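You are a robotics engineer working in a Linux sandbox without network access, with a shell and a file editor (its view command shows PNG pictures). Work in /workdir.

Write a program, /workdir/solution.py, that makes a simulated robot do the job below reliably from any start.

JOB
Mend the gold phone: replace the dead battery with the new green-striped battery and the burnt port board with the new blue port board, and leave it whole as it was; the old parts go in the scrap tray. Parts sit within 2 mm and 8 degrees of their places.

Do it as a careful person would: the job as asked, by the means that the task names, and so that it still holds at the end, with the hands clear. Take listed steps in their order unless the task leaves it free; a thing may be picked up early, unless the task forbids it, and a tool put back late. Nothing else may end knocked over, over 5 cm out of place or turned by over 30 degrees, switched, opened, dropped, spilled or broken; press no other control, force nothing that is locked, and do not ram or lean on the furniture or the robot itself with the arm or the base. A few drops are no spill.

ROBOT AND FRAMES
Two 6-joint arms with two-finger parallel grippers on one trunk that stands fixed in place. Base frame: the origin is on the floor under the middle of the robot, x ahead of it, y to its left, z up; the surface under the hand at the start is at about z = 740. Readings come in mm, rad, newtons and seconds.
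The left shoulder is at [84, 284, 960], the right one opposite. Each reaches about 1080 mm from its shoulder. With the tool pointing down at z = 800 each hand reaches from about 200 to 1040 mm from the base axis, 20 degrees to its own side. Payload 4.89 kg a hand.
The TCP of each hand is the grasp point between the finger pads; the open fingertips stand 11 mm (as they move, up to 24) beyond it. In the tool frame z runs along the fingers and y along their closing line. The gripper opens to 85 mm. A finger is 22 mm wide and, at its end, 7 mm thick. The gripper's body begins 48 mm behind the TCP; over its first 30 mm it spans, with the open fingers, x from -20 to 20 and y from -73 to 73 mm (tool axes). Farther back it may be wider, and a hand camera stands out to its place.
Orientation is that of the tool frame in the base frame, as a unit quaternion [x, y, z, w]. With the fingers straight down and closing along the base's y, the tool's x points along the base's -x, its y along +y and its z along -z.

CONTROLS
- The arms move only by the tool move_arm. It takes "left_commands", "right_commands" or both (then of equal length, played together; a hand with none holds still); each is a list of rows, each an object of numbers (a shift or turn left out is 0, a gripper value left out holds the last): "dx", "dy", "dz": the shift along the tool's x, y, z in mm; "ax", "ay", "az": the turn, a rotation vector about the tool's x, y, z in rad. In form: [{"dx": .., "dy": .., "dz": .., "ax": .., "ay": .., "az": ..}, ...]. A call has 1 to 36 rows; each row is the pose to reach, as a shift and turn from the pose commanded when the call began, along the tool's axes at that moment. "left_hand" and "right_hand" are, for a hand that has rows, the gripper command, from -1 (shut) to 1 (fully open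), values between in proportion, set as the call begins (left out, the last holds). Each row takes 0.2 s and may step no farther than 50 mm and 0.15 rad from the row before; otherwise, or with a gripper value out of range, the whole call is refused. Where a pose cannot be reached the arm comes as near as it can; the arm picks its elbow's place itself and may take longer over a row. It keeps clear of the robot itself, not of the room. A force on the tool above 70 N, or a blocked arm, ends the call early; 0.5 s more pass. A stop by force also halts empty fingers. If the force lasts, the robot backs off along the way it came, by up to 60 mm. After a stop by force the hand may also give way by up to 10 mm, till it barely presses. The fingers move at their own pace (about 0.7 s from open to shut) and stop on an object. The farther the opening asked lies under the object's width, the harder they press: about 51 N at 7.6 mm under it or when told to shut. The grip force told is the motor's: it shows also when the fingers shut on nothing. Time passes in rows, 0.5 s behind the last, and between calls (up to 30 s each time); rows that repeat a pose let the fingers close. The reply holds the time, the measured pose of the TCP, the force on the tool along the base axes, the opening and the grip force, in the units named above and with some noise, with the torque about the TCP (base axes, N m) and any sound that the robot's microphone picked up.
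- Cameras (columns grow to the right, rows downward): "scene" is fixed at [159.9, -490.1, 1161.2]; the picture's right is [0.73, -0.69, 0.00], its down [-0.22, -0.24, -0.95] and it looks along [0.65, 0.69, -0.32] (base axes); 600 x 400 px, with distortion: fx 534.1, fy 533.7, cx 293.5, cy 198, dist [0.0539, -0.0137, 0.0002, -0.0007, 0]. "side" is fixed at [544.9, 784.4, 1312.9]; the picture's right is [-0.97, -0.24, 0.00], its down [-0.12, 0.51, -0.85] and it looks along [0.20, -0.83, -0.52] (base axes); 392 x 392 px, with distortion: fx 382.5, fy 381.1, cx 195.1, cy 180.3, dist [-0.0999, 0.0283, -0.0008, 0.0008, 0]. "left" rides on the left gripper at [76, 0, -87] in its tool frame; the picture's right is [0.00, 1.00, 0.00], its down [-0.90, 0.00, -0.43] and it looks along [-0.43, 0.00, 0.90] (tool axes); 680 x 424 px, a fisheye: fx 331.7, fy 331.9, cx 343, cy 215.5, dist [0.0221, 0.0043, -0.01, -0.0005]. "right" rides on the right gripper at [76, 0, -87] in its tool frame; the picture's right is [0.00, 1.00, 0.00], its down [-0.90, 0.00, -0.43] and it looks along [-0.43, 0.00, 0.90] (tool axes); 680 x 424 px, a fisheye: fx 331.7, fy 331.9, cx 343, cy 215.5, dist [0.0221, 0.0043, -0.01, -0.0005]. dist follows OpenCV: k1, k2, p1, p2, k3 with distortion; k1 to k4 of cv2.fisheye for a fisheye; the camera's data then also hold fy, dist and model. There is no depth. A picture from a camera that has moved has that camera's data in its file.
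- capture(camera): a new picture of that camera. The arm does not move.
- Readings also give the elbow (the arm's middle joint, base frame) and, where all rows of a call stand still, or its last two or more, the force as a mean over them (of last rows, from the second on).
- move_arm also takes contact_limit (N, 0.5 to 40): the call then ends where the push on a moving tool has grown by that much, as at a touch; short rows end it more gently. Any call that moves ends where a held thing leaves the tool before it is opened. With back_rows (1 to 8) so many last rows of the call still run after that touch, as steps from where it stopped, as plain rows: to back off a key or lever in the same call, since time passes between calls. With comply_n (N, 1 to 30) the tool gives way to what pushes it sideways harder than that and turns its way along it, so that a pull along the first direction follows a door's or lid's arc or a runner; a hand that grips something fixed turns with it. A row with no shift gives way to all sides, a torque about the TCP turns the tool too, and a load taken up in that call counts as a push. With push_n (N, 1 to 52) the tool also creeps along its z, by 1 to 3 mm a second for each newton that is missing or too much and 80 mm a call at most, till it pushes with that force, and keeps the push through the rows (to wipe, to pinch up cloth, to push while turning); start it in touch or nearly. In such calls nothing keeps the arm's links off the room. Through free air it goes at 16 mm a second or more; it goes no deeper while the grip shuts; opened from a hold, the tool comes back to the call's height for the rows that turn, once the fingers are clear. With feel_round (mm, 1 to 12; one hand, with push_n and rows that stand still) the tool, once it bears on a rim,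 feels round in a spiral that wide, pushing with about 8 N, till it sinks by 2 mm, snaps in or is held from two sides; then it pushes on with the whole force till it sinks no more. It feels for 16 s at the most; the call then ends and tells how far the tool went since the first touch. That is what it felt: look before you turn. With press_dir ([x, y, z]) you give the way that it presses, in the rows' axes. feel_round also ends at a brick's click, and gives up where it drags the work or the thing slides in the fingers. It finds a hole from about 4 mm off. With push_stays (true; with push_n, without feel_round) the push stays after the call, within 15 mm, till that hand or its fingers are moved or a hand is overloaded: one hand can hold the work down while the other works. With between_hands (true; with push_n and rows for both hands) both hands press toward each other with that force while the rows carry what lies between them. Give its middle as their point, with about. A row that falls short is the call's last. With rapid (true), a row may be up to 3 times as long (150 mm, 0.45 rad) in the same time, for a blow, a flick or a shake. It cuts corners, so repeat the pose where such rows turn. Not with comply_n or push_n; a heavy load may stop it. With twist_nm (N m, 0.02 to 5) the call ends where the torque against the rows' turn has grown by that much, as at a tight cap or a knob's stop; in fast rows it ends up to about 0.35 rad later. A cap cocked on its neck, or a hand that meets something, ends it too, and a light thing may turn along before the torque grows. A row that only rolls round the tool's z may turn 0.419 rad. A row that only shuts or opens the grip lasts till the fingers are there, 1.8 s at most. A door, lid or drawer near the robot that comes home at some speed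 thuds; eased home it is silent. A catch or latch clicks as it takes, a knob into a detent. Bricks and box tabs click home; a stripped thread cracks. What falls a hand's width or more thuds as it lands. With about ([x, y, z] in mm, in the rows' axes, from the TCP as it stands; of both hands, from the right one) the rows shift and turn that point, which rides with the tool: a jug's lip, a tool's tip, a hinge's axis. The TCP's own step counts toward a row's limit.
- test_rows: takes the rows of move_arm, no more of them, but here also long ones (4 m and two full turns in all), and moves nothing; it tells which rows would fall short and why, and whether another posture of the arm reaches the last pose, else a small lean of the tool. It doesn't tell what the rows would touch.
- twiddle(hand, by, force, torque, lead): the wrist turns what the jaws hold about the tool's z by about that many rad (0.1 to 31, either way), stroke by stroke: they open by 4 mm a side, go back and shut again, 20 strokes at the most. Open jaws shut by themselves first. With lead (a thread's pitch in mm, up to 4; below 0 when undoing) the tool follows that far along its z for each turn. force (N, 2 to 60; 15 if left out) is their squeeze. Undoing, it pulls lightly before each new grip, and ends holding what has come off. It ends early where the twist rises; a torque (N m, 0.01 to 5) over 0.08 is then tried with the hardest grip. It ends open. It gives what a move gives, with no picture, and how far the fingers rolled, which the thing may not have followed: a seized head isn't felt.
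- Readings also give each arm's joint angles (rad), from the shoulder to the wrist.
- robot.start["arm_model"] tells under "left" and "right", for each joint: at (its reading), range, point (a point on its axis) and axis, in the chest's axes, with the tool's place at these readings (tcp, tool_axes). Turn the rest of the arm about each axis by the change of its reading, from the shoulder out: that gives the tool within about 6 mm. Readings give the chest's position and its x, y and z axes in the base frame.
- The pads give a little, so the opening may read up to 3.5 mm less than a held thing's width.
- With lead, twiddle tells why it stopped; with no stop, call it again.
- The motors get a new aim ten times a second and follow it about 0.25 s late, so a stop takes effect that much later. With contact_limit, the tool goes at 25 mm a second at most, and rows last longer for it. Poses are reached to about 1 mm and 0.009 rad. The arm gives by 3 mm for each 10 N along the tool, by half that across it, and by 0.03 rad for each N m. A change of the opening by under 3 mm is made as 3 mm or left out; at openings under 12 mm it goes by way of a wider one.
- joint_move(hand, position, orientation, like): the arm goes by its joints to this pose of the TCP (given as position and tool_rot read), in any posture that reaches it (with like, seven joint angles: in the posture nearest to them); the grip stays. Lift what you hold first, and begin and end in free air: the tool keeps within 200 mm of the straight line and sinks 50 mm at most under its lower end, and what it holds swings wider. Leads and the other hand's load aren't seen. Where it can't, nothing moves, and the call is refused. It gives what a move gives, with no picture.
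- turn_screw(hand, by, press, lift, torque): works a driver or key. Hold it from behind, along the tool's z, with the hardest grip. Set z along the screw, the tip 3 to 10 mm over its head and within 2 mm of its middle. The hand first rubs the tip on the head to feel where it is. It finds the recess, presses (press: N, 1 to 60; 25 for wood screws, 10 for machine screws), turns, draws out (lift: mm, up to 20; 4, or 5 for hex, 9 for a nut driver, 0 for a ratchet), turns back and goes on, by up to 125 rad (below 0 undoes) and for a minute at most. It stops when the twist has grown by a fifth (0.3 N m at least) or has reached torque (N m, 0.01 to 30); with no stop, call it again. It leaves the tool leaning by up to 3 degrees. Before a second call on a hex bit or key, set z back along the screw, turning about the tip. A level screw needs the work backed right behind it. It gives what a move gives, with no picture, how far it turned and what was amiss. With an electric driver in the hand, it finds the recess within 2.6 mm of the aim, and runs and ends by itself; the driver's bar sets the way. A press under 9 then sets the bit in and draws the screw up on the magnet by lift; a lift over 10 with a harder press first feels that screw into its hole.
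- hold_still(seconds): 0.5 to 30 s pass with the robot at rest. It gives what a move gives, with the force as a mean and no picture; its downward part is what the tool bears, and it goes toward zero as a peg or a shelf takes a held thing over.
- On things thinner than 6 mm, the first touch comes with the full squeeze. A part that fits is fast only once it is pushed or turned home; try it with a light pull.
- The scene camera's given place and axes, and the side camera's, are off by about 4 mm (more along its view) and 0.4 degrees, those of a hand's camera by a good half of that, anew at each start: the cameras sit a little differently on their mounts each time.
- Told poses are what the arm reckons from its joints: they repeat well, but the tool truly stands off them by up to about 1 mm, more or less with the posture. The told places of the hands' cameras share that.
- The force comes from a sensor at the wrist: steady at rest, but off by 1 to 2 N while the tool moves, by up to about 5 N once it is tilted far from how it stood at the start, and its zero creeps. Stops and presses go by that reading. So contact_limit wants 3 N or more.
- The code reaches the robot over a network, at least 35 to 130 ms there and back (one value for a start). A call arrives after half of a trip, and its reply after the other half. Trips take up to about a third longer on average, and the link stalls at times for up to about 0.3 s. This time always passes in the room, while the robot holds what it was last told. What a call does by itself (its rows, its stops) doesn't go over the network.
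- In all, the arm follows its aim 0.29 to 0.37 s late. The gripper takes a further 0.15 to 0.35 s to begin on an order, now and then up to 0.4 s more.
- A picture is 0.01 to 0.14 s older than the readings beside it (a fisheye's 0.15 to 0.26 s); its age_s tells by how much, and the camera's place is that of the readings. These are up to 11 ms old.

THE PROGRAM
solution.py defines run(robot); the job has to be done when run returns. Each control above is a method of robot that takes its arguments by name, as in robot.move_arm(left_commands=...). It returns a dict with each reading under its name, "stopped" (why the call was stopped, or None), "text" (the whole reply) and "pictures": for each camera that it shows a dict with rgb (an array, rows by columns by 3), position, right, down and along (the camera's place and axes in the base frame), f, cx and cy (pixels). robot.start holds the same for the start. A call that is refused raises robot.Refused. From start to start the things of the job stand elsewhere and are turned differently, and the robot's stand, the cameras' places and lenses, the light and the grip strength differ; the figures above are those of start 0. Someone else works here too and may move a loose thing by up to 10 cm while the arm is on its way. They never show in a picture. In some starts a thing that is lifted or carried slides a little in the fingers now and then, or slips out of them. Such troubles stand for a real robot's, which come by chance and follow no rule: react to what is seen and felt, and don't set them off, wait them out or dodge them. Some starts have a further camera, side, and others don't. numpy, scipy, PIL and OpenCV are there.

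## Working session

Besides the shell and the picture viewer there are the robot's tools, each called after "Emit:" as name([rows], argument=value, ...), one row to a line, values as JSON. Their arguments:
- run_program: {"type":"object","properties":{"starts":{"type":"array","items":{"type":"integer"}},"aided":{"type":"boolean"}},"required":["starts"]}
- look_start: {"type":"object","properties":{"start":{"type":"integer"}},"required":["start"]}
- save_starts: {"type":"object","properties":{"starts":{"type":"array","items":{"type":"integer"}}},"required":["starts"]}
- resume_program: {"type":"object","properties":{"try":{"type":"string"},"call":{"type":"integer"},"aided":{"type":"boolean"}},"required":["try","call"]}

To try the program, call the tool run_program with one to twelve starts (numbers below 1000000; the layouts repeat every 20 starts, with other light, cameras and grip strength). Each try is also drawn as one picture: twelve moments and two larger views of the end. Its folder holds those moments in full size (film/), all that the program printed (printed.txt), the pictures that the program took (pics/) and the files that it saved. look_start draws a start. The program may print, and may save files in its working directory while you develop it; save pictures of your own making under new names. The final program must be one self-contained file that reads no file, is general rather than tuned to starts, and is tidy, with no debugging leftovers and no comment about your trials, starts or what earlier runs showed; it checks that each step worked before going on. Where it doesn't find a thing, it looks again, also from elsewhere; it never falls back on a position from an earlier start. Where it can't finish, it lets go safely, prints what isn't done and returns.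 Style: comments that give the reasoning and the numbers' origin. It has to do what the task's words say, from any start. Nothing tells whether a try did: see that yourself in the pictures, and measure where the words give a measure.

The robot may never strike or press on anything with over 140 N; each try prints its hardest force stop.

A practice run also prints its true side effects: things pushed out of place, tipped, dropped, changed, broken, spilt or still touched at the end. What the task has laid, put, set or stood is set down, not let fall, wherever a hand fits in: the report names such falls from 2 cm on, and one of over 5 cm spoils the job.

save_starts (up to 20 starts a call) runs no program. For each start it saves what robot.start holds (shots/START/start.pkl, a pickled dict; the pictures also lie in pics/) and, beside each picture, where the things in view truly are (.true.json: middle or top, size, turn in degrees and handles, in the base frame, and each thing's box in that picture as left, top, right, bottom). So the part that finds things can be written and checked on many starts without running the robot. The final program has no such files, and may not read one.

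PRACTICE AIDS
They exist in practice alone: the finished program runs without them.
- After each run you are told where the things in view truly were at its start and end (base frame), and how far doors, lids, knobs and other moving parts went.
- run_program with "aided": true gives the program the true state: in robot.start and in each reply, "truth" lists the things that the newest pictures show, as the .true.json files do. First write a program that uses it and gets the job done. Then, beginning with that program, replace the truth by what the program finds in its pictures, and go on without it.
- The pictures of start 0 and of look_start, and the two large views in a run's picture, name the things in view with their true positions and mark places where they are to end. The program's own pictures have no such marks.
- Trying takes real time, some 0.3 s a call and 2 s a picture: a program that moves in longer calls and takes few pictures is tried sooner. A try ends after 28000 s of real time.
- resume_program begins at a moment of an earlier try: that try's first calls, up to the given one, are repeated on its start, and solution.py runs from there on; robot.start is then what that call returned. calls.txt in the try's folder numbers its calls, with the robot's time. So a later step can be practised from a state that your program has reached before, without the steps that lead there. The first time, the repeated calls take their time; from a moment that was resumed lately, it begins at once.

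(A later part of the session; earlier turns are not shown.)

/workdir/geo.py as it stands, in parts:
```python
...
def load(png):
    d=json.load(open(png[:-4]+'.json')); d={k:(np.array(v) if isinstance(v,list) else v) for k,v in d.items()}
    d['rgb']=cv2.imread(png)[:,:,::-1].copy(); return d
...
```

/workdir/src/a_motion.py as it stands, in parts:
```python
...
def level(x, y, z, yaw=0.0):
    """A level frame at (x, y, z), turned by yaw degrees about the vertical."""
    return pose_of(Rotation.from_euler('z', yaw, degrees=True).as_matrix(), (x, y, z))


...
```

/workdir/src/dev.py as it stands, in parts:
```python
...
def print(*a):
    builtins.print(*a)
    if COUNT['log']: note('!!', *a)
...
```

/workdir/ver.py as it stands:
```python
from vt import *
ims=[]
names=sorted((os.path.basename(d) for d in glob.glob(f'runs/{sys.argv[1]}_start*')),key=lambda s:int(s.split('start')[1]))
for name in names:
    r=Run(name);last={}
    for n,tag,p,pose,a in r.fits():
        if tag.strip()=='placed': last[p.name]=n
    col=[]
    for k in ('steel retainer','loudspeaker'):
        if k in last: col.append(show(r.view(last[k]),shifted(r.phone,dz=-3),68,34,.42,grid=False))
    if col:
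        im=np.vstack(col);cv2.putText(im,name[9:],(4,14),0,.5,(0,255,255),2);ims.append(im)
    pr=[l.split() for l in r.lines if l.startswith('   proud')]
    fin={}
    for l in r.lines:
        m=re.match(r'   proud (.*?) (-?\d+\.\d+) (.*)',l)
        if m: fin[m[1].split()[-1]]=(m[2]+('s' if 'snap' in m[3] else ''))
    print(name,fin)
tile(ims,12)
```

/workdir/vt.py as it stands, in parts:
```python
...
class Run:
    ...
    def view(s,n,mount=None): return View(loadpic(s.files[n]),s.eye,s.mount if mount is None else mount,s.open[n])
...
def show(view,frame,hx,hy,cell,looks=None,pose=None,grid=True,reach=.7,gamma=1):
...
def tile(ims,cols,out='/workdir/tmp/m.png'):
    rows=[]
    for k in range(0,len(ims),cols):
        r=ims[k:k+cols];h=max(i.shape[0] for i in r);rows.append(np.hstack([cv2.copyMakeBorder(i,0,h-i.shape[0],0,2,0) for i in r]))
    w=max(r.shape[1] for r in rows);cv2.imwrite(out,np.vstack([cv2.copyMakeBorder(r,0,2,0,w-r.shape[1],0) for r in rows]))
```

Emit:
run_program(starts=[29,30,31,32,33,34,35,36,37,38,39,40])

```text
start 29: the program ran to its end; ended at 959 s after 538 calls; force stops 0; side effects: none; picture: runs/039_start29/film.png
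truly, at the start (base frame, mm): green-striped battery middle [671.0, -25.0, 755.0], turned -97.0 degrees; blue port board middle [655.0, -117.0, 755.0], turned -97.0 degrees; phone mid frame middle [739.0, 147.0, 765.0], turned -90.0 degrees; gold back shell middle [739.0, 147.0, 767.0], turned -90.0 degrees; scrap top [798.0, -30.0, 744.0], turned -88.0 degrees; ribbed rest middle [759.0, 347.0, 745.0], turned -90.0 degrees; yellow sim card middle [681.0, 575.0, 753.0], turned -90.0 degrees; spares rest middle [661.0, -72.0, 746.0], turned -97.0 degrees; coin motor middle [754.0, 567.0, 755.0], turned -90.0 degrees; white torch module middle [754.0, 619.0, 755.0], turned -90.0 degrees; ringer speaker middle [681.0, 647.0, 755.0], turned -90.0 degrees; steel board shield middle [831.0, 575.0, 755.0], turned -90.0 degrees; new display middle [572.0, -382.0, 753.0], turned 180.0 degrees; module rest middle [759.0, 647.0, 746.0], turned -90.0 degrees; square camera middle [754.0, 672.0, 755.0], turned -90.0 degrees; display rest middle [622.0, -382.0, 746.0], turned -90.0 degrees
truly, at the end (base frame, mm): green-striped battery middle [737.0, 147.0, 765.0], turned -90.0 degrees; blue port board middle [690.0, 147.0, 766.0], turned -90.0 degrees; phone mid frame middle [739.0, 147.0, 765.0], turned -90.0 degrees; gold back shell middle [739.0, 147.0, 767.0], turned -90.0 degrees; dead battery middle [798.0, -44.0, 746.0], turned -88.0 degrees; burnt port board middle [791.0, 16.0, 746.0], turned 2.0 degrees; scrap top [798.0, -30.0, 744.0], turned -88.0 degrees; scrap tray middle [798.0, -30.0, 752.0], turned -88.0 degrees; leaflet middle [1014.0, 103.0, 873.0], turned -93.0 degrees; spares rest middle [661.0, -72.0, 746.0], turned -97.0 degrees; new display middle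 [572.0, -382.0, 753.0], turned 180.0 degrees; red frame middle [637.0, -617.0, 756.0], turned 180.0 degrees; display rest middle [622.0, -382.0, 746.0], turned -90.0 degrees; rubber press pad middle [677.0, -382.0, 757.0], turned -90.0 degrees; ribbed rest middle [759.0, 347.0, 745.0], turned -90.0 degrees; drip tray middle [807.0, -427.0, 749.0], turned -90.0 degrees
The phone is mended.

start 30: the program ran to its end; ended at 948 s after 538 calls; force stops 0; side effects: none; picture: runs/039_start30/film.png
truly, at the start (base frame, mm): green-striped battery middle [694.0, 24.0, 755.0], turned -81.0 degrees; blue port board middle [704.0, -69.0, 755.0], turned -81.0 degrees; phone mid frame middle [739.0, 147.0, 765.0], turned -90.0 degrees; gold back shell middle [739.0, 147.0, 767.0], turned -90.0 degrees; scrap top [836.0, -48.0, 744.0], turned -90.0 degrees; rubber press pad middle [677.0, -382.0, 757.0], turned -90.0 degrees; display rest middle [622.0, -382.0, 746.0], turned -90.0 degrees; new display middle [572.0, -382.0, 753.0], turned 180.0 degrees; spares rest middle [698.0, -24.0, 746.0], turned -81.0 degrees; scrap tray middle [836.0, -48.0, 752.0], turned -90.0 degrees; ribbed rest middle [759.0, 347.0, 745.0], turned -90.0 degrees; drip tray middle [807.0, -427.0, 749.0], turned -90.0 degrees; yellow sim card middle [681.0, 575.0, 753.0], turned -90.0 degrees; coin motor middle [754.0, 567.0, 755.0], turned -90.0 degrees; ringer speaker middle [681.0, 647.0, 755.0], turned -90.0 degrees; white torch module middle [754.0, 619.0, 755.0], turned -90.0 degrees
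truly, at the end (base frame, mm): green-striped battery middle [737.0, 147.0, 765.0], turned -90.0 degrees; blue port board middle [690.0, 147.0, 766.0], turned -90.0 degrees; phone mid frame middle [739.0, 147.0, 765.0], turned -90.0 degrees; gold back shell middle [739.0, 147.0, 767.0], turned -90.0 degrees; dead battery middle [836.0, -62.0, 746.0], turned -90.0 degrees; burnt port board middle [832.0, -2.0, 746.0], turned -1.0 degrees; scrap top [836.0, -48.0, 744.0], turned -90.0 degrees; scrap tray middle [836.0, -48.0, 752.0], turned -90.0 degrees; spares rest middle [698.0, -24.0, 746.0], turned -81.0 degrees; leaflet middle [1009.0, 176.0, 873.0], turned -91.0 degrees; new display middle [572.0, -382.0, 753.0], turned 180.0 degrees; red frame middle [637.0, -617.0, 756.0], turned 180.0 degrees; display rest middle [622.0, -382.0, 746.0], turned -90.0 degrees; rubber press pad middle [677.0, -382.0, 757.0], turned -90.0 degrees; ribbed rest middle [759.0, 347.0, 745.0], turned -90.0 degrees; drip tray middle [807.0, -427.0, 749.0], turned -90.0 degrees
The phone is mended.

start 31: the program ran to its end; ended at 986 s after 567 calls; force stops 0; side effects: none; picture: runs/039_start31/film.png
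truly, at the start (base frame, mm): green-striped battery middle [647.0, 86.0, 755.0], turned -84.0 degrees; blue port board middle [653.0, -6.0, 755.0], turned -84.0 degrees; phone mid frame middle [739.0, 247.0, 765.0], turned -90.0 degrees; gold back shell middle [739.0, 247.0, 767.0], turned -90.0 degrees; scrap top [789.0, 109.0, 744.0], turned -88.0 degrees; spares rest middle [648.0, 38.0, 746.0], turned -84.0 degrees; new display middle [572.0, -282.0, 753.0], turned 180.0 degrees; display rest middle [622.0, -282.0, 746.0], turned -90.0 degrees; rubber press pad middle [677.0, -282.0, 757.0], turned -90.0 degrees; ribbed rest middle [759.0, 447.0, 745.0], turned -90.0 degrees; yellow sim card middle [681.0, 675.0, 753.0], turned -90.0 degrees; scrap tray middle [789.0, 109.0, 752.0], turned -88.0 degrees; coin motor middle [754.0, 667.0, 755.0], turned -90.0 degrees; ringer speaker middle [681.0, 747.0, 755.0], turned -90.0 degrees; drip tray middle [807.0, -327.0, 749.0], turned -90.0 degrees; white torch module middle [754.0, 719.0, 755.0], turned -90.0 degrees
truly, at the end (base frame, mm): green-striped battery middle [737.0, 247.0, 765.0], turned -90.0 degrees; blue port board middle [691.0, 246.0, 766.0], turned -90.0 degrees; phone mid frame middle [739.0, 247.0, 765.0], turned -90.0 degrees; gold back shell middle [739.0, 247.0, 767.0], turned -90.0 degrees; dead battery middle [789.0, 95.0, 746.0], turned -88.0 degrees; burnt port board middle [783.0, 154.0, 746.0], turned 2.0 degrees; scrap top [789.0, 109.0, 744.0], turned -88.0 degrees; scrap tray middle [789.0, 109.0, 752.0], turned -88.0 degrees; leaflet middle [1027.0, 206.0, 873.0], turned -93.0 degrees; spares rest middle [648.0, 38.0, 746.0], turned -84.0 degrees; red frame middle [637.0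, -517.0, 756.0], turned 180.0 degrees; ribbed rest middle [759.0, 447.0, 745.0], turned -90.0 degrees; new display middle [572.0, -282.0, 753.0], turned 180.0 degrees; display rest middle [622.0, -282.0, 746.0], turned -90.0 degrees; rubber press pad middle [677.0, -282.0, 757.0], turned -90.0 degrees
the loudspeaker was not lying flat and face up; trying again
The phone is mended.

start 32: the program ran to its end; ended at 954 s after 541 calls; force stops 0; side effects: none; picture: runs/039_start32/film.png
truly, at the start (base frame, mm): green-striped battery middle [617.0, 13.0, 755.0], turned -125.0 degrees; blue port board middle [561.0, -61.0, 755.0], turned -125.0 degrees; phone mid frame middle [739.0, 147.0, 765.0], turned -90.0 degrees; gold back shell middle [739.0, 147.0, 767.0], turned -90.0 degrees; scrap top [786.0, -108.0, 744.0], turned -127.0 degrees; ribbed rest middle [759.0, 347.0, 745.0], turned -90.0 degrees; spares rest middle [587.0, -24.0, 746.0], turned -125.0 degrees; scrap tray middle [786.0, -108.0, 752.0], turned -127.0 degrees; yellow sim card middle [681.0, 575.0, 753.0], turned -90.0 degrees; coin motor middle [754.0, 567.0, 755.0], turned -90.0 degrees; new display middle [572.0, -382.0, 753.0], turned 180.0 degrees; display rest middle [622.0, -382.0, 746.0], turned -90.0 degrees; rubber press pad middle [677.0, -382.0, 757.0], turned -90.0 degrees; steel board shield middle [831.0, 575.0, 755.0], turned -90.0 degrees; white torch module middle [754.0, 619.0, 755.0], turned -90.0 degrees
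truly, at the end (base frame, mm): green-striped battery middle [737.0, 147.0, 765.0], turned -90.0 degrees; blue port board middle [690.0, 147.0, 766.0], turned -90.0 degrees; phone mid frame middle [739.0, 147.0, 765.0], turned -90.0 degrees; gold back shell middle [739.0, 147.0, 767.0], turned -90.0 degrees; dead battery middle [777.0, -120.0, 746.0], turned -127.0 degrees; burnt port board middle [811.0, -69.0, 746.0], turned -39.0 degrees; scrap top [786.0, -108.0, 744.0], turned -127.0 degrees; scrap tray middle [786.0, -108.0, 752.0], turned -127.0 degrees; leaflet middle [1014.0, 57.0, 873.0], turned -93.0 degrees; spares rest middle [587.0, -24.0, 746.0], turned -125.0 degrees; new display middle [572.0, -382.0, 753.0], turned 180.0 degrees; red frame middle [637.0, -617.0, 756.0], turned 180.0 degrees; display rest middle [622.0, -382.0, 746.0], turned -90.0 degrees; rubber press pad middle [677.0, -382.0, 757.0], turned -90.0 degrees; drip tray middle [807.0, -427.0, 749.0], turned -90.0 degrees
The phone is mended.

start 33: the program ran to its end; ended at 990 s after 542 calls; force stops 0; side effects: none; picture: runs/039_start33/film.png
truly, at the start (base frame, mm): green-striped battery middle [656.0, 29.0, 755.0], turned -83.0 degrees; blue port board middle [664.0, -64.0, 755.0], turned -83.0 degrees; phone mid frame middle [739.0, 147.0, 765.0], turned -90.0 degrees; gold back shell middle [739.0, 147.0, 767.0], turned -90.0 degrees; scrap top [799.0, -51.0, 744.0], turned -93.0 degrees; spares rest middle [658.0, -19.0, 746.0], turned -83.0 degrees; rubber press pad middle [677.0, -382.0, 757.0], turned -90.0 degrees; scrap tray middle [799.0, -51.0, 752.0], turned -93.0 degrees; display rest middle [622.0, -382.0, 746.0], turned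 -90.0 degrees; new display middle [572.0, -382.0, 753.0], turned 180.0 degrees; ribbed rest middle [759.0, 347.0, 745.0], turned -90.0 degrees; yellow sim card middle [681.0, 575.0, 753.0], turned -90.0 degrees; drip tray middle [807.0, -427.0, 749.0], turned -90.0 degrees; coin motor middle [754.0, 567.0, 755.0], turned -90.0 degrees; ringer speaker middle [681.0, 647.0, 755.0], turned -90.0 degrees; white torch module middle [754.0, 619.0, 755.0], turned -90.0 degrees
truly, at the end (base frame, mm): green-striped battery middle [737.0, 147.0, 765.0], turned -90.0 degrees; blue port board middle [690.0, 147.0, 766.0], turned -90.0 degrees; phone mid frame middle [739.0, 147.0, 765.0], turned -90.0 degrees; gold back shell middle [739.0, 147.0, 767.0], turned -90.0 degrees; dead battery middle [798.0, -34.0, 746.0], turned -93.0 degrees; burnt port board middle [797.0, -5.0, 749.0], turned -3.0 degrees; scrap top [799.0, -51.0, 744.0], turned -93.0 degrees; scrap tray middle [799.0, -51.0, 752.0], turned -93.0 degrees; spares rest middle [658.0, -19.0, 746.0], turned -83.0 degrees; leaflet middle [1021.0, 134.0, 873.0], turned -93.0 degrees; new display middle [572.0, -382.0, 753.0], turned 180.0 degrees; red frame middle [637.0, -617.0, 756.0], turned 180.0 degrees; display rest middle [622.0, -382.0, 746.0], turned -90.0 degrees; rubber press pad middle [677.0, -382.0, 757.0], turned -90.0 degrees; ribbed rest middle [759.0, 347.0, 745.0], turned -90.0 degrees; drip tray middle [807.0, -427.0, 749.0], turned -90.0 degrees
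The phone is mended.

start 34: the program ran to its end; ended at 891 s after 537 calls; force stops 0; side effects: none; picture: runs/039_start34/film.png
truly, at the start (base frame, mm): green-striped battery middle [611.0, 28.0, 755.0], turned -65.0 degrees; blue port board middle [646.0, -59.0, 755.0], turned -65.0 degrees; phone mid frame middle [739.0, 147.0, 765.0], turned -90.0 degrees; gold back shell middle [739.0, 147.0, 767.0], turned -90.0 degrees; scrap top [906.0, -50.0, 744.0], turned -94.0 degrees; ribbed rest middle [759.0, 347.0, 745.0], turned -90.0 degrees; rubber press pad middle [677.0, -382.0, 757.0], turned -90.0 degrees; spares rest middle [627.0, -18.0, 746.0], turned -65.0 degrees; new display middle [572.0, -382.0, 753.0], turned 180.0 degrees; display rest middle [622.0, -382.0, 746.0], turned -90.0 degrees; yellow sim card middle [681.0, 575.0, 753.0], turned -90.0 degrees; coin motor middle [754.0, 567.0, 755.0], turned -90.0 degrees; white torch module middle [754.0, 619.0, 755.0], turned -90.0 degrees; ringer speaker middle [681.0, 647.0, 755.0], turned -90.0 degrees; steel board shield middle [831.0, 575.0, 755.0], turned -90.0 degrees
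truly, at the end (base frame, mm): green-striped battery middle [737.0, 147.0, 765.0], turned -89.0 degrees; blue port board middle [690.0, 147.0, 766.0], turned -90.0 degrees; phone mid frame middle [739.0, 147.0, 765.0], turned -90.0 degrees; gold back shell middle [739.0, 147.0, 767.0], turned -90.0 degrees; dead battery middle [907.0, -66.0, 746.0], turned -93.0 degrees; burnt port board middle [906.0, -6.0, 746.0], turned -3.0 degrees; scrap top [906.0, -50.0, 744.0], turned -94.0 degrees; scrap tray middle [906.0, -50.0, 752.0], turned -94.0 degrees; spares rest middle [627.0, -18.0, 746.0], turned -65.0 degrees; new display middle [572.0, -382.0, 753.0], turned 180.0 degrees; leaflet middle [1017.0, 254.0, 873.0], turned -90.0 degrees; red frame middle [637.0, -617.0, 756.0], turned 180.0 degrees; display rest middle [622.0, -382.0, 746.0], turned -90.0 degrees; rubber press pad middle [677.0, -382.0, 757.0], turned -90.0 degrees; ribbed rest middle [759.0, 347.0, 745.0], turned -90.0 degrees; drip tray middle [807.0, -427.0, 749.0], turned -90.0 degrees
The phone is mended.

start 35: the program ran to its end; ended at 927 s after 530 calls; force stops 0; side effects: none; picture: runs/039_start35/film.png
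truly, at the start (base frame, mm): green-striped battery middle [590.0, 11.0, 755.0], turned -58.0 degrees; blue port board middle [635.0, -70.0, 755.0], turned -58.0 degrees; phone mid frame middle [739.0, 147.0, 765.0], turned -90.0 degrees; gold back shell middle [739.0, 147.0, 767.0], turned -90.0 degrees; scrap top [796.0, -13.0, 744.0], turned -102.0 degrees; spares rest middle [612.0, -32.0, 746.0], turned -58.0 degrees; new display middle [572.0, -382.0, 753.0], turned 180.0 degrees; display rest middle [622.0, -382.0, 746.0], turned -90.0 degrees; yellow sim card middle [681.0, 575.0, 753.0], turned -90.0 degrees; rubber press pad middle [677.0, -382.0, 757.0], turned -90.0 degrees; coin motor middle [754.0, 567.0, 755.0], turned -90.0 degrees; ringer speaker middle [681.0, 647.0, 755.0], turned -90.0 degrees; white torch module middle [754.0, 619.0, 755.0], turned -90.0 degrees; ribbed rest middle [759.0, 347.0, 745.0], turned -90.0 degrees; scrap tray middle [796.0, -13.0, 752.0], turned -102.0 degrees; steel board shield middle [831.0, 575.0, 755.0], turned -90.0 degrees
truly, at the end (base frame, mm): green-striped battery middle [737.0, 147.0, 765.0], turned -90.0 degrees; blue port board middle [690.0, 147.0, 766.0], turned -90.0 degrees; phone mid frame middle [739.0, 147.0, 765.0], turned -90.0 degrees; gold back shell middle [739.0, 147.0, 767.0], turned -90.0 degrees; dead battery middle [793.0, -27.0, 746.0], turned -102.0 degrees; burnt port board middle [802.0, 33.0, 746.0], turned -13.0 degrees; scrap top [796.0, -13.0, 744.0], turned -102.0 degrees; scrap tray middle [796.0, -13.0, 752.0], turned -102.0 degrees; leaflet middle [1001.0, 245.0, 873.0], turned -90.0 degrees; spares rest middle [612.0, -32.0, 746.0], turned -58.0 degrees; new display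 middle [572.0, -382.0, 753.0], turned 180.0 degrees; red frame middle [637.0, -617.0, 756.0], turned 180.0 degrees; display rest middle [622.0, -382.0, 746.0], turned -90.0 degrees; rubber press pad middle [677.0, -382.0, 757.0], turned -90.0 degrees; ribbed rest middle [759.0, 347.0, 745.0], turned -90.0 degrees; drip tray middle [807.0, -427.0, 749.0], turned -90.0 degrees
The phone is mended.

start 36: the program ran to its end; ended at 972 s after 530 calls; force stops 0; side effects: none; picture: runs/039_start36/film.png
truly, at the start (base frame, mm): green-striped battery middle [584.0, 0.0, 755.0], turned -72.0 degrees; blue port board middle [609.0, -89.0, 755.0], turned -72.0 degrees; phone mid frame middle [739.0, 147.0, 765.0], turned -90.0 degrees; gold back shell middle [739.0, 147.0, 767.0], turned -90.0 degrees; scrap top [811.0, -56.0, 744.0], turned -100.0 degrees; ribbed rest middle [759.0, 347.0, 745.0], turned -90.0 degrees; spares rest middle [595.0, -46.0, 746.0], turned -72.0 degrees; new display middle [572.0, -382.0, 753.0], turned 180.0 degrees; yellow sim card middle [681.0, 575.0, 753.0], turned -90.0 degrees; display rest middle [622.0, -382.0, 746.0], turned -90.0 degrees; rubber press pad middle [677.0, -382.0, 757.0], turned -90.0 degrees; ringer speaker middle [681.0, 647.0, 755.0], turned -90.0 degrees; white torch module middle [754.0, 619.0, 755.0], turned -90.0 degrees; steel board shield middle [831.0, 575.0, 755.0], turned -90.0 degrees; scrap tray middle [811.0, -56.0, 752.0], turned -100.0 degrees; module rest middle [759.0, 647.0, 746.0], turned -90.0 degrees
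truly, at the end (base frame, mm): green-striped battery middle [737.0, 147.0, 765.0], turned -90.0 degrees; blue port board middle [690.0, 147.0, 766.0], turned -90.0 degrees; phone mid frame middle [739.0, 147.0, 765.0], turned -90.0 degrees; gold back shell middle [739.0, 147.0, 767.0], turned -90.0 degrees; dead battery middle [808.0, -69.0, 746.0], turned -100.0 degrees; burnt port board middle [814.0, -10.0, 746.0], turned -11.0 degrees; scrap top [811.0, -56.0, 744.0], turned -100.0 degrees; scrap tray middle [811.0, -56.0, 752.0], turned -100.0 degrees; leaflet middle [1016.0, 152.0, 873.0], turned -92.0 degrees; new display middle [572.0, -382.0, 753.0], turned 180.0 degrees; spares rest middle [595.0, -46.0, 746.0], turned -72.0 degrees; red frame middle [637.0, -617.0, 756.0], turned 180.0 degrees; display rest middle [622.0, -382.0, 746.0], turned -90.0 degrees; rubber press pad middle [677.0, -382.0, 757.0], turned -90.0 degrees; ribbed rest middle [759.0, 347.0, 745.0], turned -90.0 degrees; drip tray middle [807.0, -427.0, 749.0], turned -90.0 degrees
The phone is mended.

start 37: the program ran to its end; ended at 954 s after 542 calls; force stops 0; side effects: none; picture: runs/039_start37/film.png
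truly, at the start (base frame, mm): green-striped battery middle [617.0, 19.0, 755.0], turned -91.0 degrees; blue port board middle [612.0, -74.0, 755.0], turned -91.0 degrees; phone mid frame middle [739.0, 147.0, 765.0], turned -90.0 degrees; gold back shell middle [739.0, 147.0, 767.0], turned -90.0 degrees; scrap top [768.0, -75.0, 744.0], turned -83.0 degrees; spares rest middle [613.0, -29.0, 746.0], turned -91.0 degrees; ribbed rest middle [759.0, 347.0, 745.0], turned -90.0 degrees; scrap tray middle [768.0, -75.0, 752.0], turned -83.0 degrees; new display middle [572.0, -382.0, 753.0], turned 180.0 degrees; display rest middle [622.0, -382.0, 746.0], turned -90.0 degrees; rubber press pad middle [677.0, -382.0, 757.0], turned -90.0 degrees; yellow sim card middle [681.0, 575.0, 753.0], turned -90.0 degrees
truly, at the end (base frame, mm): green-striped battery middle [737.0, 147.0, 765.0], turned -90.0 degrees; blue port board middle [690.0, 147.0, 766.0], turned -91.0 degrees; phone mid frame middle [739.0, 147.0, 765.0], turned -90.0 degrees; gold back shell middle [739.0, 147.0, 767.0], turned -90.0 degrees; dead battery middle [769.0, -89.0, 746.0], turned -83.0 degrees; burnt port board middle [757.0, -30.0, 746.0], turned 7.0 degrees; scrap top [768.0, -75.0, 744.0], turned -83.0 degrees; scrap tray middle [768.0, -75.0, 752.0], turned -83.0 degrees; spares rest middle [613.0, -29.0, 746.0], turned -91.0 degrees; new display middle [572.0, -382.0, 753.0], turned 180.0 degrees; leaflet middle [1031.0, 122.0, 873.0], turned -91.0 degrees; red frame middle [637.0, -617.0, 756.0], turned 180.0 degrees; display rest middle [622.0, -382.0, 746.0], turned -90.0 degrees; rubber press pad middle [677.0, -382.0, 757.0], turned -90.0 degrees; ribbed rest middle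 [759.0, 347.0, 745.0], turned -90.0 degrees; drip tray middle [807.0, -427.0, 749.0], turned -90.0 degrees
The phone is mended.

start 38: the program ran to its end; ended at 953 s after 544 calls; force stops 0; side effects: none; picture: runs/039_start38/film.png
truly, at the start (base frame, mm): green-striped battery middle [598.0, 77.0, 755.0], turned -87.0 degrees; blue port board middle [598.0, -17.0, 755.0], turned -87.0 degrees; phone mid frame middle [739.0, 147.0, 765.0], turned -90.0 degrees; gold back shell middle [739.0, 147.0, 767.0], turned -90.0 degrees; scrap top [815.0, -84.0, 744.0], turned -56.0 degrees; ribbed rest middle [759.0, 347.0, 745.0], turned -90.0 degrees; scrap tray middle [815.0, -84.0, 752.0], turned -56.0 degrees; spares rest middle [596.0, 28.0, 746.0], turned -87.0 degrees; rubber press pad middle [677.0, -382.0, 757.0], turned -90.0 degrees; display rest middle [622.0, -382.0, 746.0], turned -90.0 degrees; yellow sim card middle [681.0, 575.0, 753.0], turned -90.0 degrees; new display middle [572.0, -382.0, 753.0], turned 180.0 degrees; coin motor middle [754.0, 567.0, 755.0], turned -90.0 degrees; white torch module middle [754.0, 619.0, 755.0], turned -90.0 degrees; steel board shield middle [831.0, 575.0, 755.0], turned -90.0 degrees; ringer speaker middle [681.0, 647.0, 755.0], turned -90.0 degrees
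truly, at the end (base frame, mm): green-striped battery middle [737.0, 147.0, 765.0], turned -90.0 degrees; blue port board middle [690.0, 147.0, 766.0], turned -90.0 degrees; phone mid frame middle [739.0, 147.0, 765.0], turned -90.0 degrees; gold back shell middle [739.0, 147.0, 767.0], turned -90.0 degrees; dead battery middle [823.0, -97.0, 746.0], turned -56.0 degrees; burnt port board middle [785.0, -47.0, 746.0], turned 34.0 degrees; scrap top [815.0, -84.0, 744.0], turned -56.0 degrees; scrap tray middle [815.0, -84.0, 752.0], turned -56.0 degrees; spares rest middle [596.0, 28.0, 746.0], turned -87.0 degrees; new display middle [572.0, -382.0, 753.0], turned 180.0 degrees; red frame middle [637.0, -617.0, 756.0], turned 180.0 degrees; display rest middle [622.0, -382.0, 746.0], turned -90.0 degrees; rubber press pad middle [677.0, -382.0, 757.0], turned -90.0 degrees; leaflet middle [1020.0, 242.0, 873.0], turned -87.0 degrees; ribbed rest middle [759.0, 347.0, 745.0], turned -90.0 degrees; drip tray middle [807.0, -427.0, 749.0], turned -90.0 degrees
The phone is mended.

start 39: the program ran to its end; ended at 930 s after 539 calls; force stops 0; side effects: none; picture: runs/039_start39/film.png
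truly, at the start (base frame, mm): green-striped battery middle [614.0, -3.0, 755.0], turned -123.0 degrees; blue port board middle [560.0, -80.0, 755.0], turned -123.0 degrees; phone mid frame middle [739.0, 147.0, 765.0], turned -90.0 degrees; gold back shell middle [739.0, 147.0, 767.0], turned -90.0 degrees; scrap top [781.0, -82.0, 744.0], turned -84.0 degrees; spares rest middle [584.0, -42.0, 746.0], turned -123.0 degrees; new display middle [572.0, -382.0, 753.0], turned 180.0 degrees; ribbed rest middle [759.0, 347.0, 745.0], turned -90.0 degrees; display rest middle [622.0, -382.0, 746.0], turned -90.0 degrees; rubber press pad middle [677.0, -382.0, 757.0], turned -90.0 degrees; scrap tray middle [781.0, -82.0, 752.0], turned -84.0 degrees; yellow sim card middle [681.0, 575.0, 753.0], turned -90.0 degrees; coin motor middle [754.0, 567.0, 755.0], turned -90.0 degrees; ringer speaker middle [681.0, 647.0, 755.0], turned -90.0 degrees; white torch module middle [754.0, 619.0, 755.0], turned -90.0 degrees; drip tray middle [807.0, -427.0, 749.0], turned -90.0 degrees
truly, at the end (base frame, mm): green-striped battery middle [737.0, 147.0, 765.0], turned -90.0 degrees; blue port board middle [690.0, 147.0, 766.0], turned -91.0 degrees; phone mid frame middle [739.0, 147.0, 765.0], turned -90.0 degrees; gold back shell middle [739.0, 147.0, 767.0], turned -90.0 degrees; dead battery middle [781.0, -97.0, 746.0], turned -84.0 degrees; burnt port board middle [771.0, -37.0, 746.0], turned 6.0 degrees; scrap top [781.0, -82.0, 744.0], turned -84.0 degrees; scrap tray middle [781.0, -82.0, 752.0], turned -84.0 degrees; spares rest middle [584.0, -42.0, 746.0], turned -123.0 degrees; new display middle [572.0, -382.0, 753.0], turned 180.0 degrees; leaflet middle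 [1004.0, 177.0, 873.0], turned -90.0 degrees; red frame middle [637.0, -617.0, 756.0], turned 180.0 degrees; display rest middle [622.0, -382.0, 746.0], turned -90.0 degrees; rubber press pad middle [677.0, -382.0, 757.0], turned -90.0 degrees; ribbed rest middle [759.0, 347.0, 745.0], turned -90.0 degrees; drip tray middle [807.0, -427.0, 749.0], turned -90.0 degrees
The phone is mended.

start 40: the program ran to its end; ended at 1088 s after 589 calls; force stops 0; side effects: none; picture: runs/039_start40/film.png
truly, at the start (base frame, mm): green-striped battery middle [670.0, 27.0, 755.0], turned -100.0 degrees; blue port board middle [650.0, -64.0, 755.0], turned -100.0 degrees; phone mid frame middle [739.0, 147.0, 765.0], turned -90.0 degrees; gold back shell middle [739.0, 147.0, 767.0], turned -90.0 degrees; scrap top [825.0, -62.0, 744.0], turned -112.0 degrees; ribbed rest middle [759.0, 347.0, 745.0], turned -90.0 degrees; spares rest middle [658.0, -19.0, 746.0], turned -100.0 degrees; yellow sim card middle [681.0, 575.0, 753.0], turned -90.0 degrees; coin motor middle [754.0, 567.0, 755.0], turned -90.0 degrees; ringer speaker middle [681.0, 647.0, 755.0], turned -90.0 degrees; new display middle [572.0, -382.0, 753.0], turned 180.0 degrees; white torch module middle [754.0, 619.0, 755.0], turned -90.0 degrees; scrap tray middle [825.0, -62.0, 752.0], turned -112.0 degrees; display rest middle [622.0, -382.0, 746.0], turned -90.0 degrees; steel board shield middle [831.0, 575.0, 755.0], turned -90.0 degrees; rubber press pad middle [677.0, -382.0, 757.0], turned -90.0 degrees
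truly, at the end (base frame, mm): green-striped battery middle [737.0, 147.0, 765.0], turned -90.0 degrees; blue port board middle [690.0, 147.0, 766.0], turned -90.0 degrees; phone mid frame middle [739.0, 147.0, 765.0], turned -90.0 degrees; gold back shell middle [739.0, 147.0, 767.0], turned -90.0 degrees; dead battery middle [818.0, -75.0, 746.0], turned -113.0 degrees; burnt port board middle [839.0, -19.0, 746.0], turned -24.0 degrees; scrap top [825.0, -62.0, 744.0], turned -112.0 degrees; scrap tray middle [825.0, -62.0, 752.0], turned -112.0 degrees; spares rest middle [658.0, -19.0, 746.0], turned -100.0 degrees; leaflet middle [1032.0, 147.0, 873.0], turned -90.0 degrees; new display middle [572.0, -382.0, 753.0], turned 180.0 degrees; red frame middle [637.0, -617.0, 756.0], turned 180.0 degrees; display rest middle [622.0, -382.0, 746.0], turned -90.0 degrees; rubber press pad middle [677.0, -382.0, 757.0], turned -90.0 degrees; ribbed rest middle [759.0, 347.0, 745.0], turned -90.0 degrees; drip tray middle [807.0, -427.0, 749.0], turned -90.0 degrees
the board guard slipped out of the fingers; trying again
The phone is mended.
```

```bash
cd /workdir && python ver.py 039 && echo && d=runs/039_start31; n=$(grep -n 'was not lying' $d/log.txt | head -1 | cut -d: -f1); sed -n "$((n-22)),$((n))p" $d/log.txt | cut -c1-160; echo; d=runs/039_start33; sed -n '/===== throw_out dead/,/===== take_off buzz/p' $d/log.txt | grep -vE 'cand|PIC' | cut -c1-170 | head -30
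```

```text
039_start29 {'board': '0.0', 'motor': '0.0', 'battery': '-0.1', 'bridge': '0.2s', 'retainer': '0.0s', 'guard': '0.1s', 'loudspeaker': '0.0s', 'shell': '-0.1s'}
039_start30 {'board': '0.0', 'motor': '0.1', 'battery': '0.1', 'bridge': '0.0s', 'retainer': '-0.2s', 'guard': '0.2s', 'loudspeaker': '0.0s', 'shell': '0.0s'}
039_start31 {'board': '0.2', 'motor': '0.1', 'battery': '-0.2', 'bridge': '0.2s', 'retainer': '-0.4s', 'guard': '0.1s', 'loudspeaker': '-0.1s', 'shell': '-0.1s'}
039_start32 {'board': '-0.1', 'motor': '0.2', 'battery': '-0.1', 'bridge': '0.1s', 'retainer': '0.1s', 'guard': '-0.1s', 'loudspeaker': '-0.2s', 'shell': '0.0s'}
039_start33 {'board': '-0.1', 'motor': '0.0', 'battery': '-0.1', 'bridge': '0.2s', 'retainer': '0.1s', 'guard': '0.0s', 'loudspeaker': '0.1s', 'shell': '0.0s'}
039_start34 {'board': '0.0', 'motor': '-0.2', 'battery': '0.0', 'bridge': '0.1s', 'retainer': '-0.2s', 'guard': '-0.2s', 'loudspeaker': '-0.2s', 'shell': '-0.3s'}
039_start35 {'board': '0.0', 'motor': '0.3', 'battery': '0.0', 'bridge': '0.0s', 'retainer': '-0.1s', 'guard': '-0.2s', 'loudspeaker': '0.2s', 'shell': '0.0s'}
039_start36 {'board': '-0.1', 'motor': '0.1', 'battery': '0.0', 'bridge': '0.2s', 'retainer': '-0.1s', 'guard': '0.2s', 'loudspeaker': '-0.3s', 'shell': '-0.3s'}
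039_start37 {'board': '0.2', 'motor': '0.0', 'battery': '-0.3', 'bridge': '-0.1s', 'retainer': '-0.1s', 'guard': '-0.2s', 'loudspeaker': '0.0s', 'shell': '-0.1s'}
039_start38 {'board': '-0.1', 'motor': '-0.1', 'battery': '-0.2', 'bridge': '0.0s', 'retainer': '-0.2s', 'guard': '-0.1s', 'loudspeaker': '0.0s', 'shell': '0.1s'}
039_start39 {'board': '0.2', 'motor': '-0.2', 'battery': '0.1', 'bridge': '-0.1s', 'retainer': '0.2s', 'guard': '-0.1s', 'loudspeaker': '0.1s', 'shell': '0.0s'}
039_start40 {'board': '0.1', 'motor': '-0.2', 'battery': '-0.2', 'bridge': '-0.1s', 'retainer': '0.1s', 'guard': '0.2s', 'loudspeaker': '0.1s', 'shell': '0.0s'}

PIC 93 85.3 [598.5 180.7 797.8] 825.0
   cand 0.89 0.89 0.91 [556.9 179.4 746.6] 1.6 0
   cand 0.89 0.89 0.91 [556.9 179.4 746.6] 1.6 0
   cand 0.89 0.89 0.91 [556.9 179.4 746.6] 1.6 0
   cand 0.88 0.92 0.5 [557.1 179.4 746.8] 0.8 1
   cand 0.88 0.92 0.5 [557.1 179.4 746.8] 0.8 1
PIC 94 85.3 [644.5 126.9 796.9] 827.7
PIC 95 85.3 [641.9 237.1 797.4] 830.3
   tilted 2.7 0.91 0 [556.9 179.6 746.6] [-0.8 -6.5  1.5] tilt 6.6
   tilted 2.7 0.91 0 [556.9 179.6 746.6] [-0.8 -6.5  1.5] tilt 6.6
   tilted 2.7 0.91 0 [556.9 179.6 746.6] [-0.8 -6.5  1.5] tilt 6.6
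POSE loudspeaker | 0 | [[0.9932355352978264, -0.024852771098663084, -0.11342623678125588, 556.8624458202657], [0.026485424898018525, 0.9995658383581355, 0.01290
hold (0, 0, 4.3) 0.0 tilt 6.6
felt loudspeaker [556.86 179.63 746.63] over table seat -24.22 over bench 5.93
PIC 96 54.4 [554.9 180.1 773.9] 835.0
   FIT hover | loudspeaker | [-0.55  0.03  0.  ] -1.29 0.78 | at [556.86, 179.63, 746.63, 1.42]
   lower [ 0.04 -0.21 -0.22] [ 0.32 -0.03 -0.39] [-0.2  0.6  0. ]
   width 45.9
PIC 97 45.9 [554.9 179.2 763.3] 842.1
   FIT gripped | loudspeaker | [-0.09 -0.    0.  ] -0.0 0.75 | at [556.31, 178.99, 746.57, -0.23]
   held [ 0.41 -0.   -0.24]
   pulled [] [-0.3  0.7 -0.8] [-0.1  0.2  9.5]
!! the loudspeaker was not lying flat and face up; trying again

===== throw_out dead battery
find scrap tray
find dead battery
   lower [ 0.18  0.58 -0.2 ] [0.11 0.   0.22] [ 0.1 -0.1  0.4]
hold (2, 0, 3.7) 0.0 tilt 0.0
felt dead battery [733.77 146.27 767.9 ] over table seat -0.2 over bench 27.3
   lower [-0.02 -0.02 -0.6 ] [ 0.11  0.   -0.35] [0.1 0.1 0.3]
   width 48.1
   FIT gripped | dead battery | [ 0.19  0.   -0.  ] -0.0 0.77 | at [733.77, 146.63, 767.9, -0.05]
   held [-0.42  0.   -0.22]
   pulled [] [ 0.4  0.1 -1.2] [ 0.3 -0.3  9.7]
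   lower [-0.    0.13 -0.36] [ 0.1  -0.26 -0.01] [0.3 0.2 0.9]
find scrap tray
find dead battery
   in tray [ -6.5  16.9 -16.9]
===== take_off buzzer motor
===== throw_out dead battery
find scrap tray
find dead battery
   in tray [ -6.5  16.3 -20.5]
===== throw_out burnt port board
find scrap tray
find burnt port board
   SIDE 1 [797.8  -6.  746.6] 86
   in tray [ -4.4  45.5 -20.3]
!! The phone is mended.
```

View /workdir/tmp/m.png

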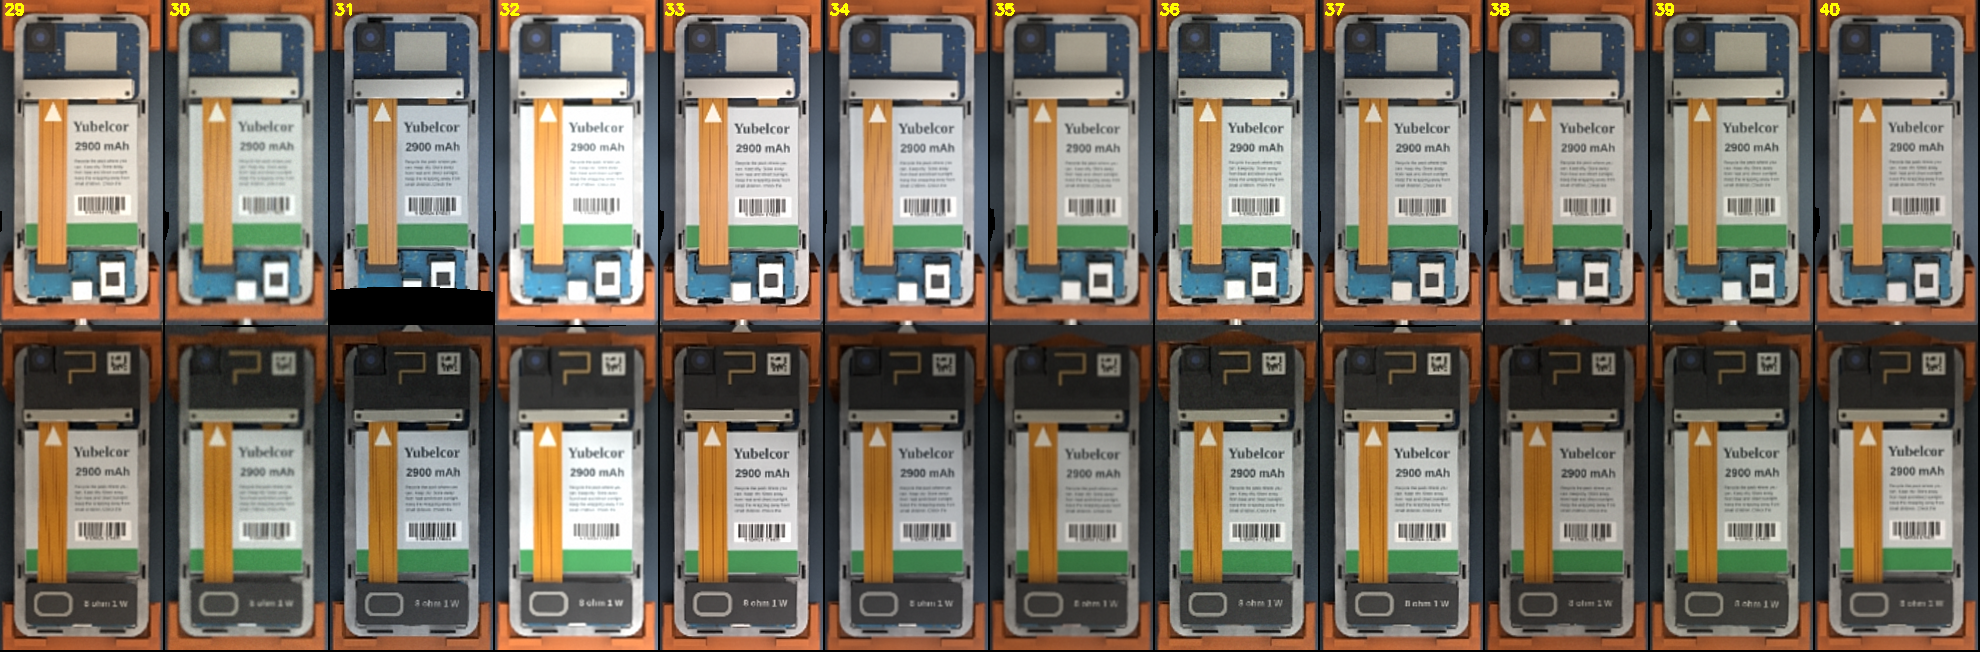

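```bash
cd /workdir && d=runs/039_start33; sed -n '/===== throw_out dead/,/===== take_off buzz/p' $d/log.txt | grep -E 'PIC|find|lower' | cut -c1-100 | head -20; cat > tmp/w.py <<'E'
from vt import *
r=Run('039_start33')
i=[k for k,l in enumerate(r.lines) if 'throw_out dead' in l][0]
ns=[int(l.split()[1]) for l in r.lines[i:] if l.startswith('PIC')][:8]
j=[k for k,l in enumerate(r.lines) if 'throw_out burnt' in l][-1]
m=[int(l.split()[1]) for l in r.lines[j:] if l.startswith('PIC')][-1]
ims=[]
for n in (ns[1],ns[4],ns[5],m):
    im=show(r.view(n),level(799,-51,746),75,95,.45,grid=False);cv2.putText(im,str(n),(4,14),0,.5,(0,255,255),2);ims.append(im)
tile(ims,4)
E
PYTHONPATH=.:$PYTHONPATH python tmp/w.py; d=runs/039_start31; sed -n '/===== take_off loud/,/===== take_off board/p' $d/log.txt | grep -E 'lower' | tail -1;  sed -n '/===== put_in loud/,/POSE/p' $d/log.txt | grep -E 'PIC|find'
```

```text
PIC 32 85.1 [601.7 296.9 932.2] 322.9
find scrap tray
PIC 33 85.1 [801.1  -9.1 971.8] 327.6
find dead battery
PIC 34 85.1 [775.8 146.6 797.4] 332.7
   lower [ 0.18  0.58 -0.2 ] [0.11 0.   0.22] [ 0.1 -0.1  0.4]
   lower [-0.02 -0.02 -0.6 ] [ 0.11  0.   -0.35] [0.1 0.1 0.3]
PIC 35 48.1 [735.7 146.3 784.8] 351.8
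   lower [-0.    0.13 -0.36] [ 0.1  -0.26 -0.01] [0.3 0.2 0.9]
find scrap tray
PIC 36 85.1 [800.1  -9.5 972.2] 371.5
find dead battery
PIC 37 85.1 [794.8 -24.2 796.8] 375.0
PIC 38 85.1 [794.7 -24.2 862.7] 377.9
PIC 39 85.1 [794.6   7.4 797.5] 390.5
find scrap tray
PIC 103 85.1 [799.5  -9.6 972.3] 977.6
find dead battery
PIC 104 85.1 [794.3   7.6 797.3] 981.0
find scrap tray
   lower [ 0.08 -0.06  0.37] [ 0.23 -0.34 -0.04] [-0.3  0.5  1.1]
PIC 89 85.3 [601.6 397.5 931.8] 809.9
find loudspeaker
PIC 90 85.3 [626.5 223.9 797.9] 813.1
PIC 91 85.3 [626.1 223.9 862.5] 815.9
PIC 92 85.3 [598.6 180.7 797. ] 822.4
find loudspeaker
PIC 93 85.3 [598.5 180.7 797.8] 825.0
PIC 94 85.3 [644.5 126.9 796.9] 827.7
PIC 95 85.3 [641.9 237.1 797.4] 830.3
```

View /workdir/tmp/m.png

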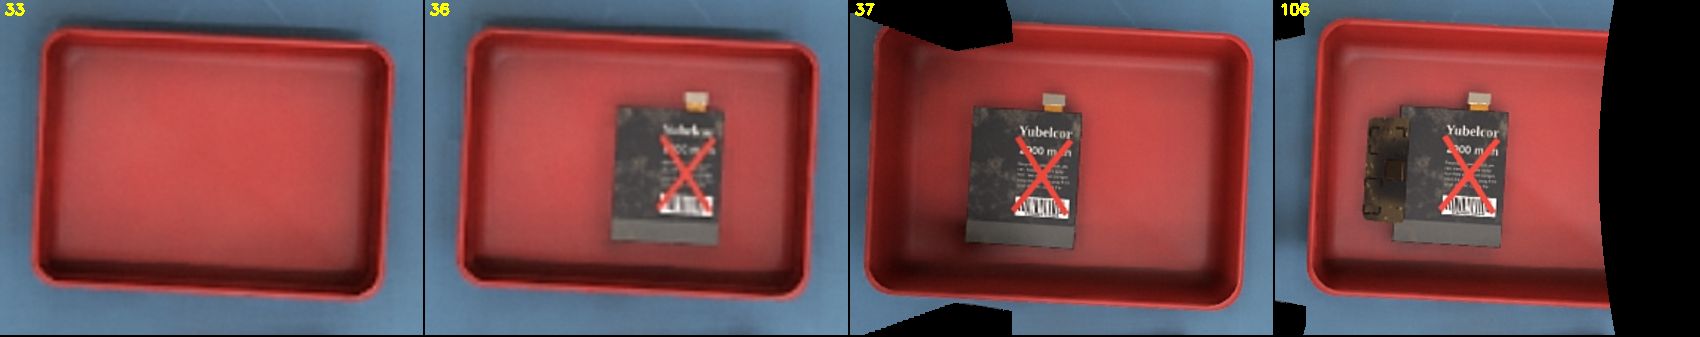

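```bash
cd /workdir && ls tmp | grep -i -E 'leaf|manual' ; ls start0/pics; ls runs | head -12; grep -il leaflet *.py | head
```

```text
000_left.json
000_left.png
000_right.json
000_right.png
000_scene.json
000_scene.png
000_side.json
000_side.png
002_start0
003_start0
004_start2
005_start0
006_start0
007_start0
008_start0
009_start0
010_start0
011_start0
012_start0
013_start0
solution.py
```

View /workdir/start0/pics/000_scene.png

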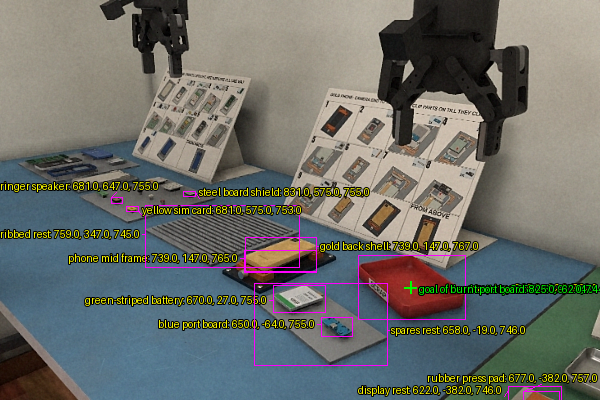

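```bash
cd /workdir && cat > tmp/w.py <<'E'
from vt import *
best=[]
for f in glob.glob('runs/00[2-9]_start*/pics/*_left.json')+glob.glob('runs/01[0-3]_start*/pics/*_left.json')+glob.glob('runs/00[2-9]_start*/pics/*_right.json'):
    d=json.load(open(f));p=np.array(d['position']);a=np.array(d['along']);t=np.array([1020,147,873.])-p
    c=a@t/np.linalg.norm(t)
    if c>.9: best.append((np.linalg.norm(t),c,f))
best.sort();print(best[:5])
if best: tile([cv2.resize(cv2.imread(b[2][:-4]+'png'),None,fx=1.4,fy=1.4,interpolation=cv2.INTER_CUBIC) for b in best[:2]],2)
E
PYTHONPATH=.:$PYTHONPATH python tmp/w.py
```

```text
[(np.float64(154.14048786739977), np.float64(0.9427006623010198), 'runs/004_start2/pics/014_left.json'), (np.float64(154.1430828808092), np.float64(0.9437218802252906), 'runs/004_start2/pics/016_left.json'), (np.float64(193.69158474234243), np.float64(0.9901174088441234), 'runs/002_start0/pics/023_left.json'), (np.float64(204.49286051107015), np.float64(0.9319427070642559), 'runs/002_start0/pics/020_left.json'), (np.float64(205.296736457256), np.float64(0.9664779549055871), 'runs/002_start0/pics/011_left.json')]
```

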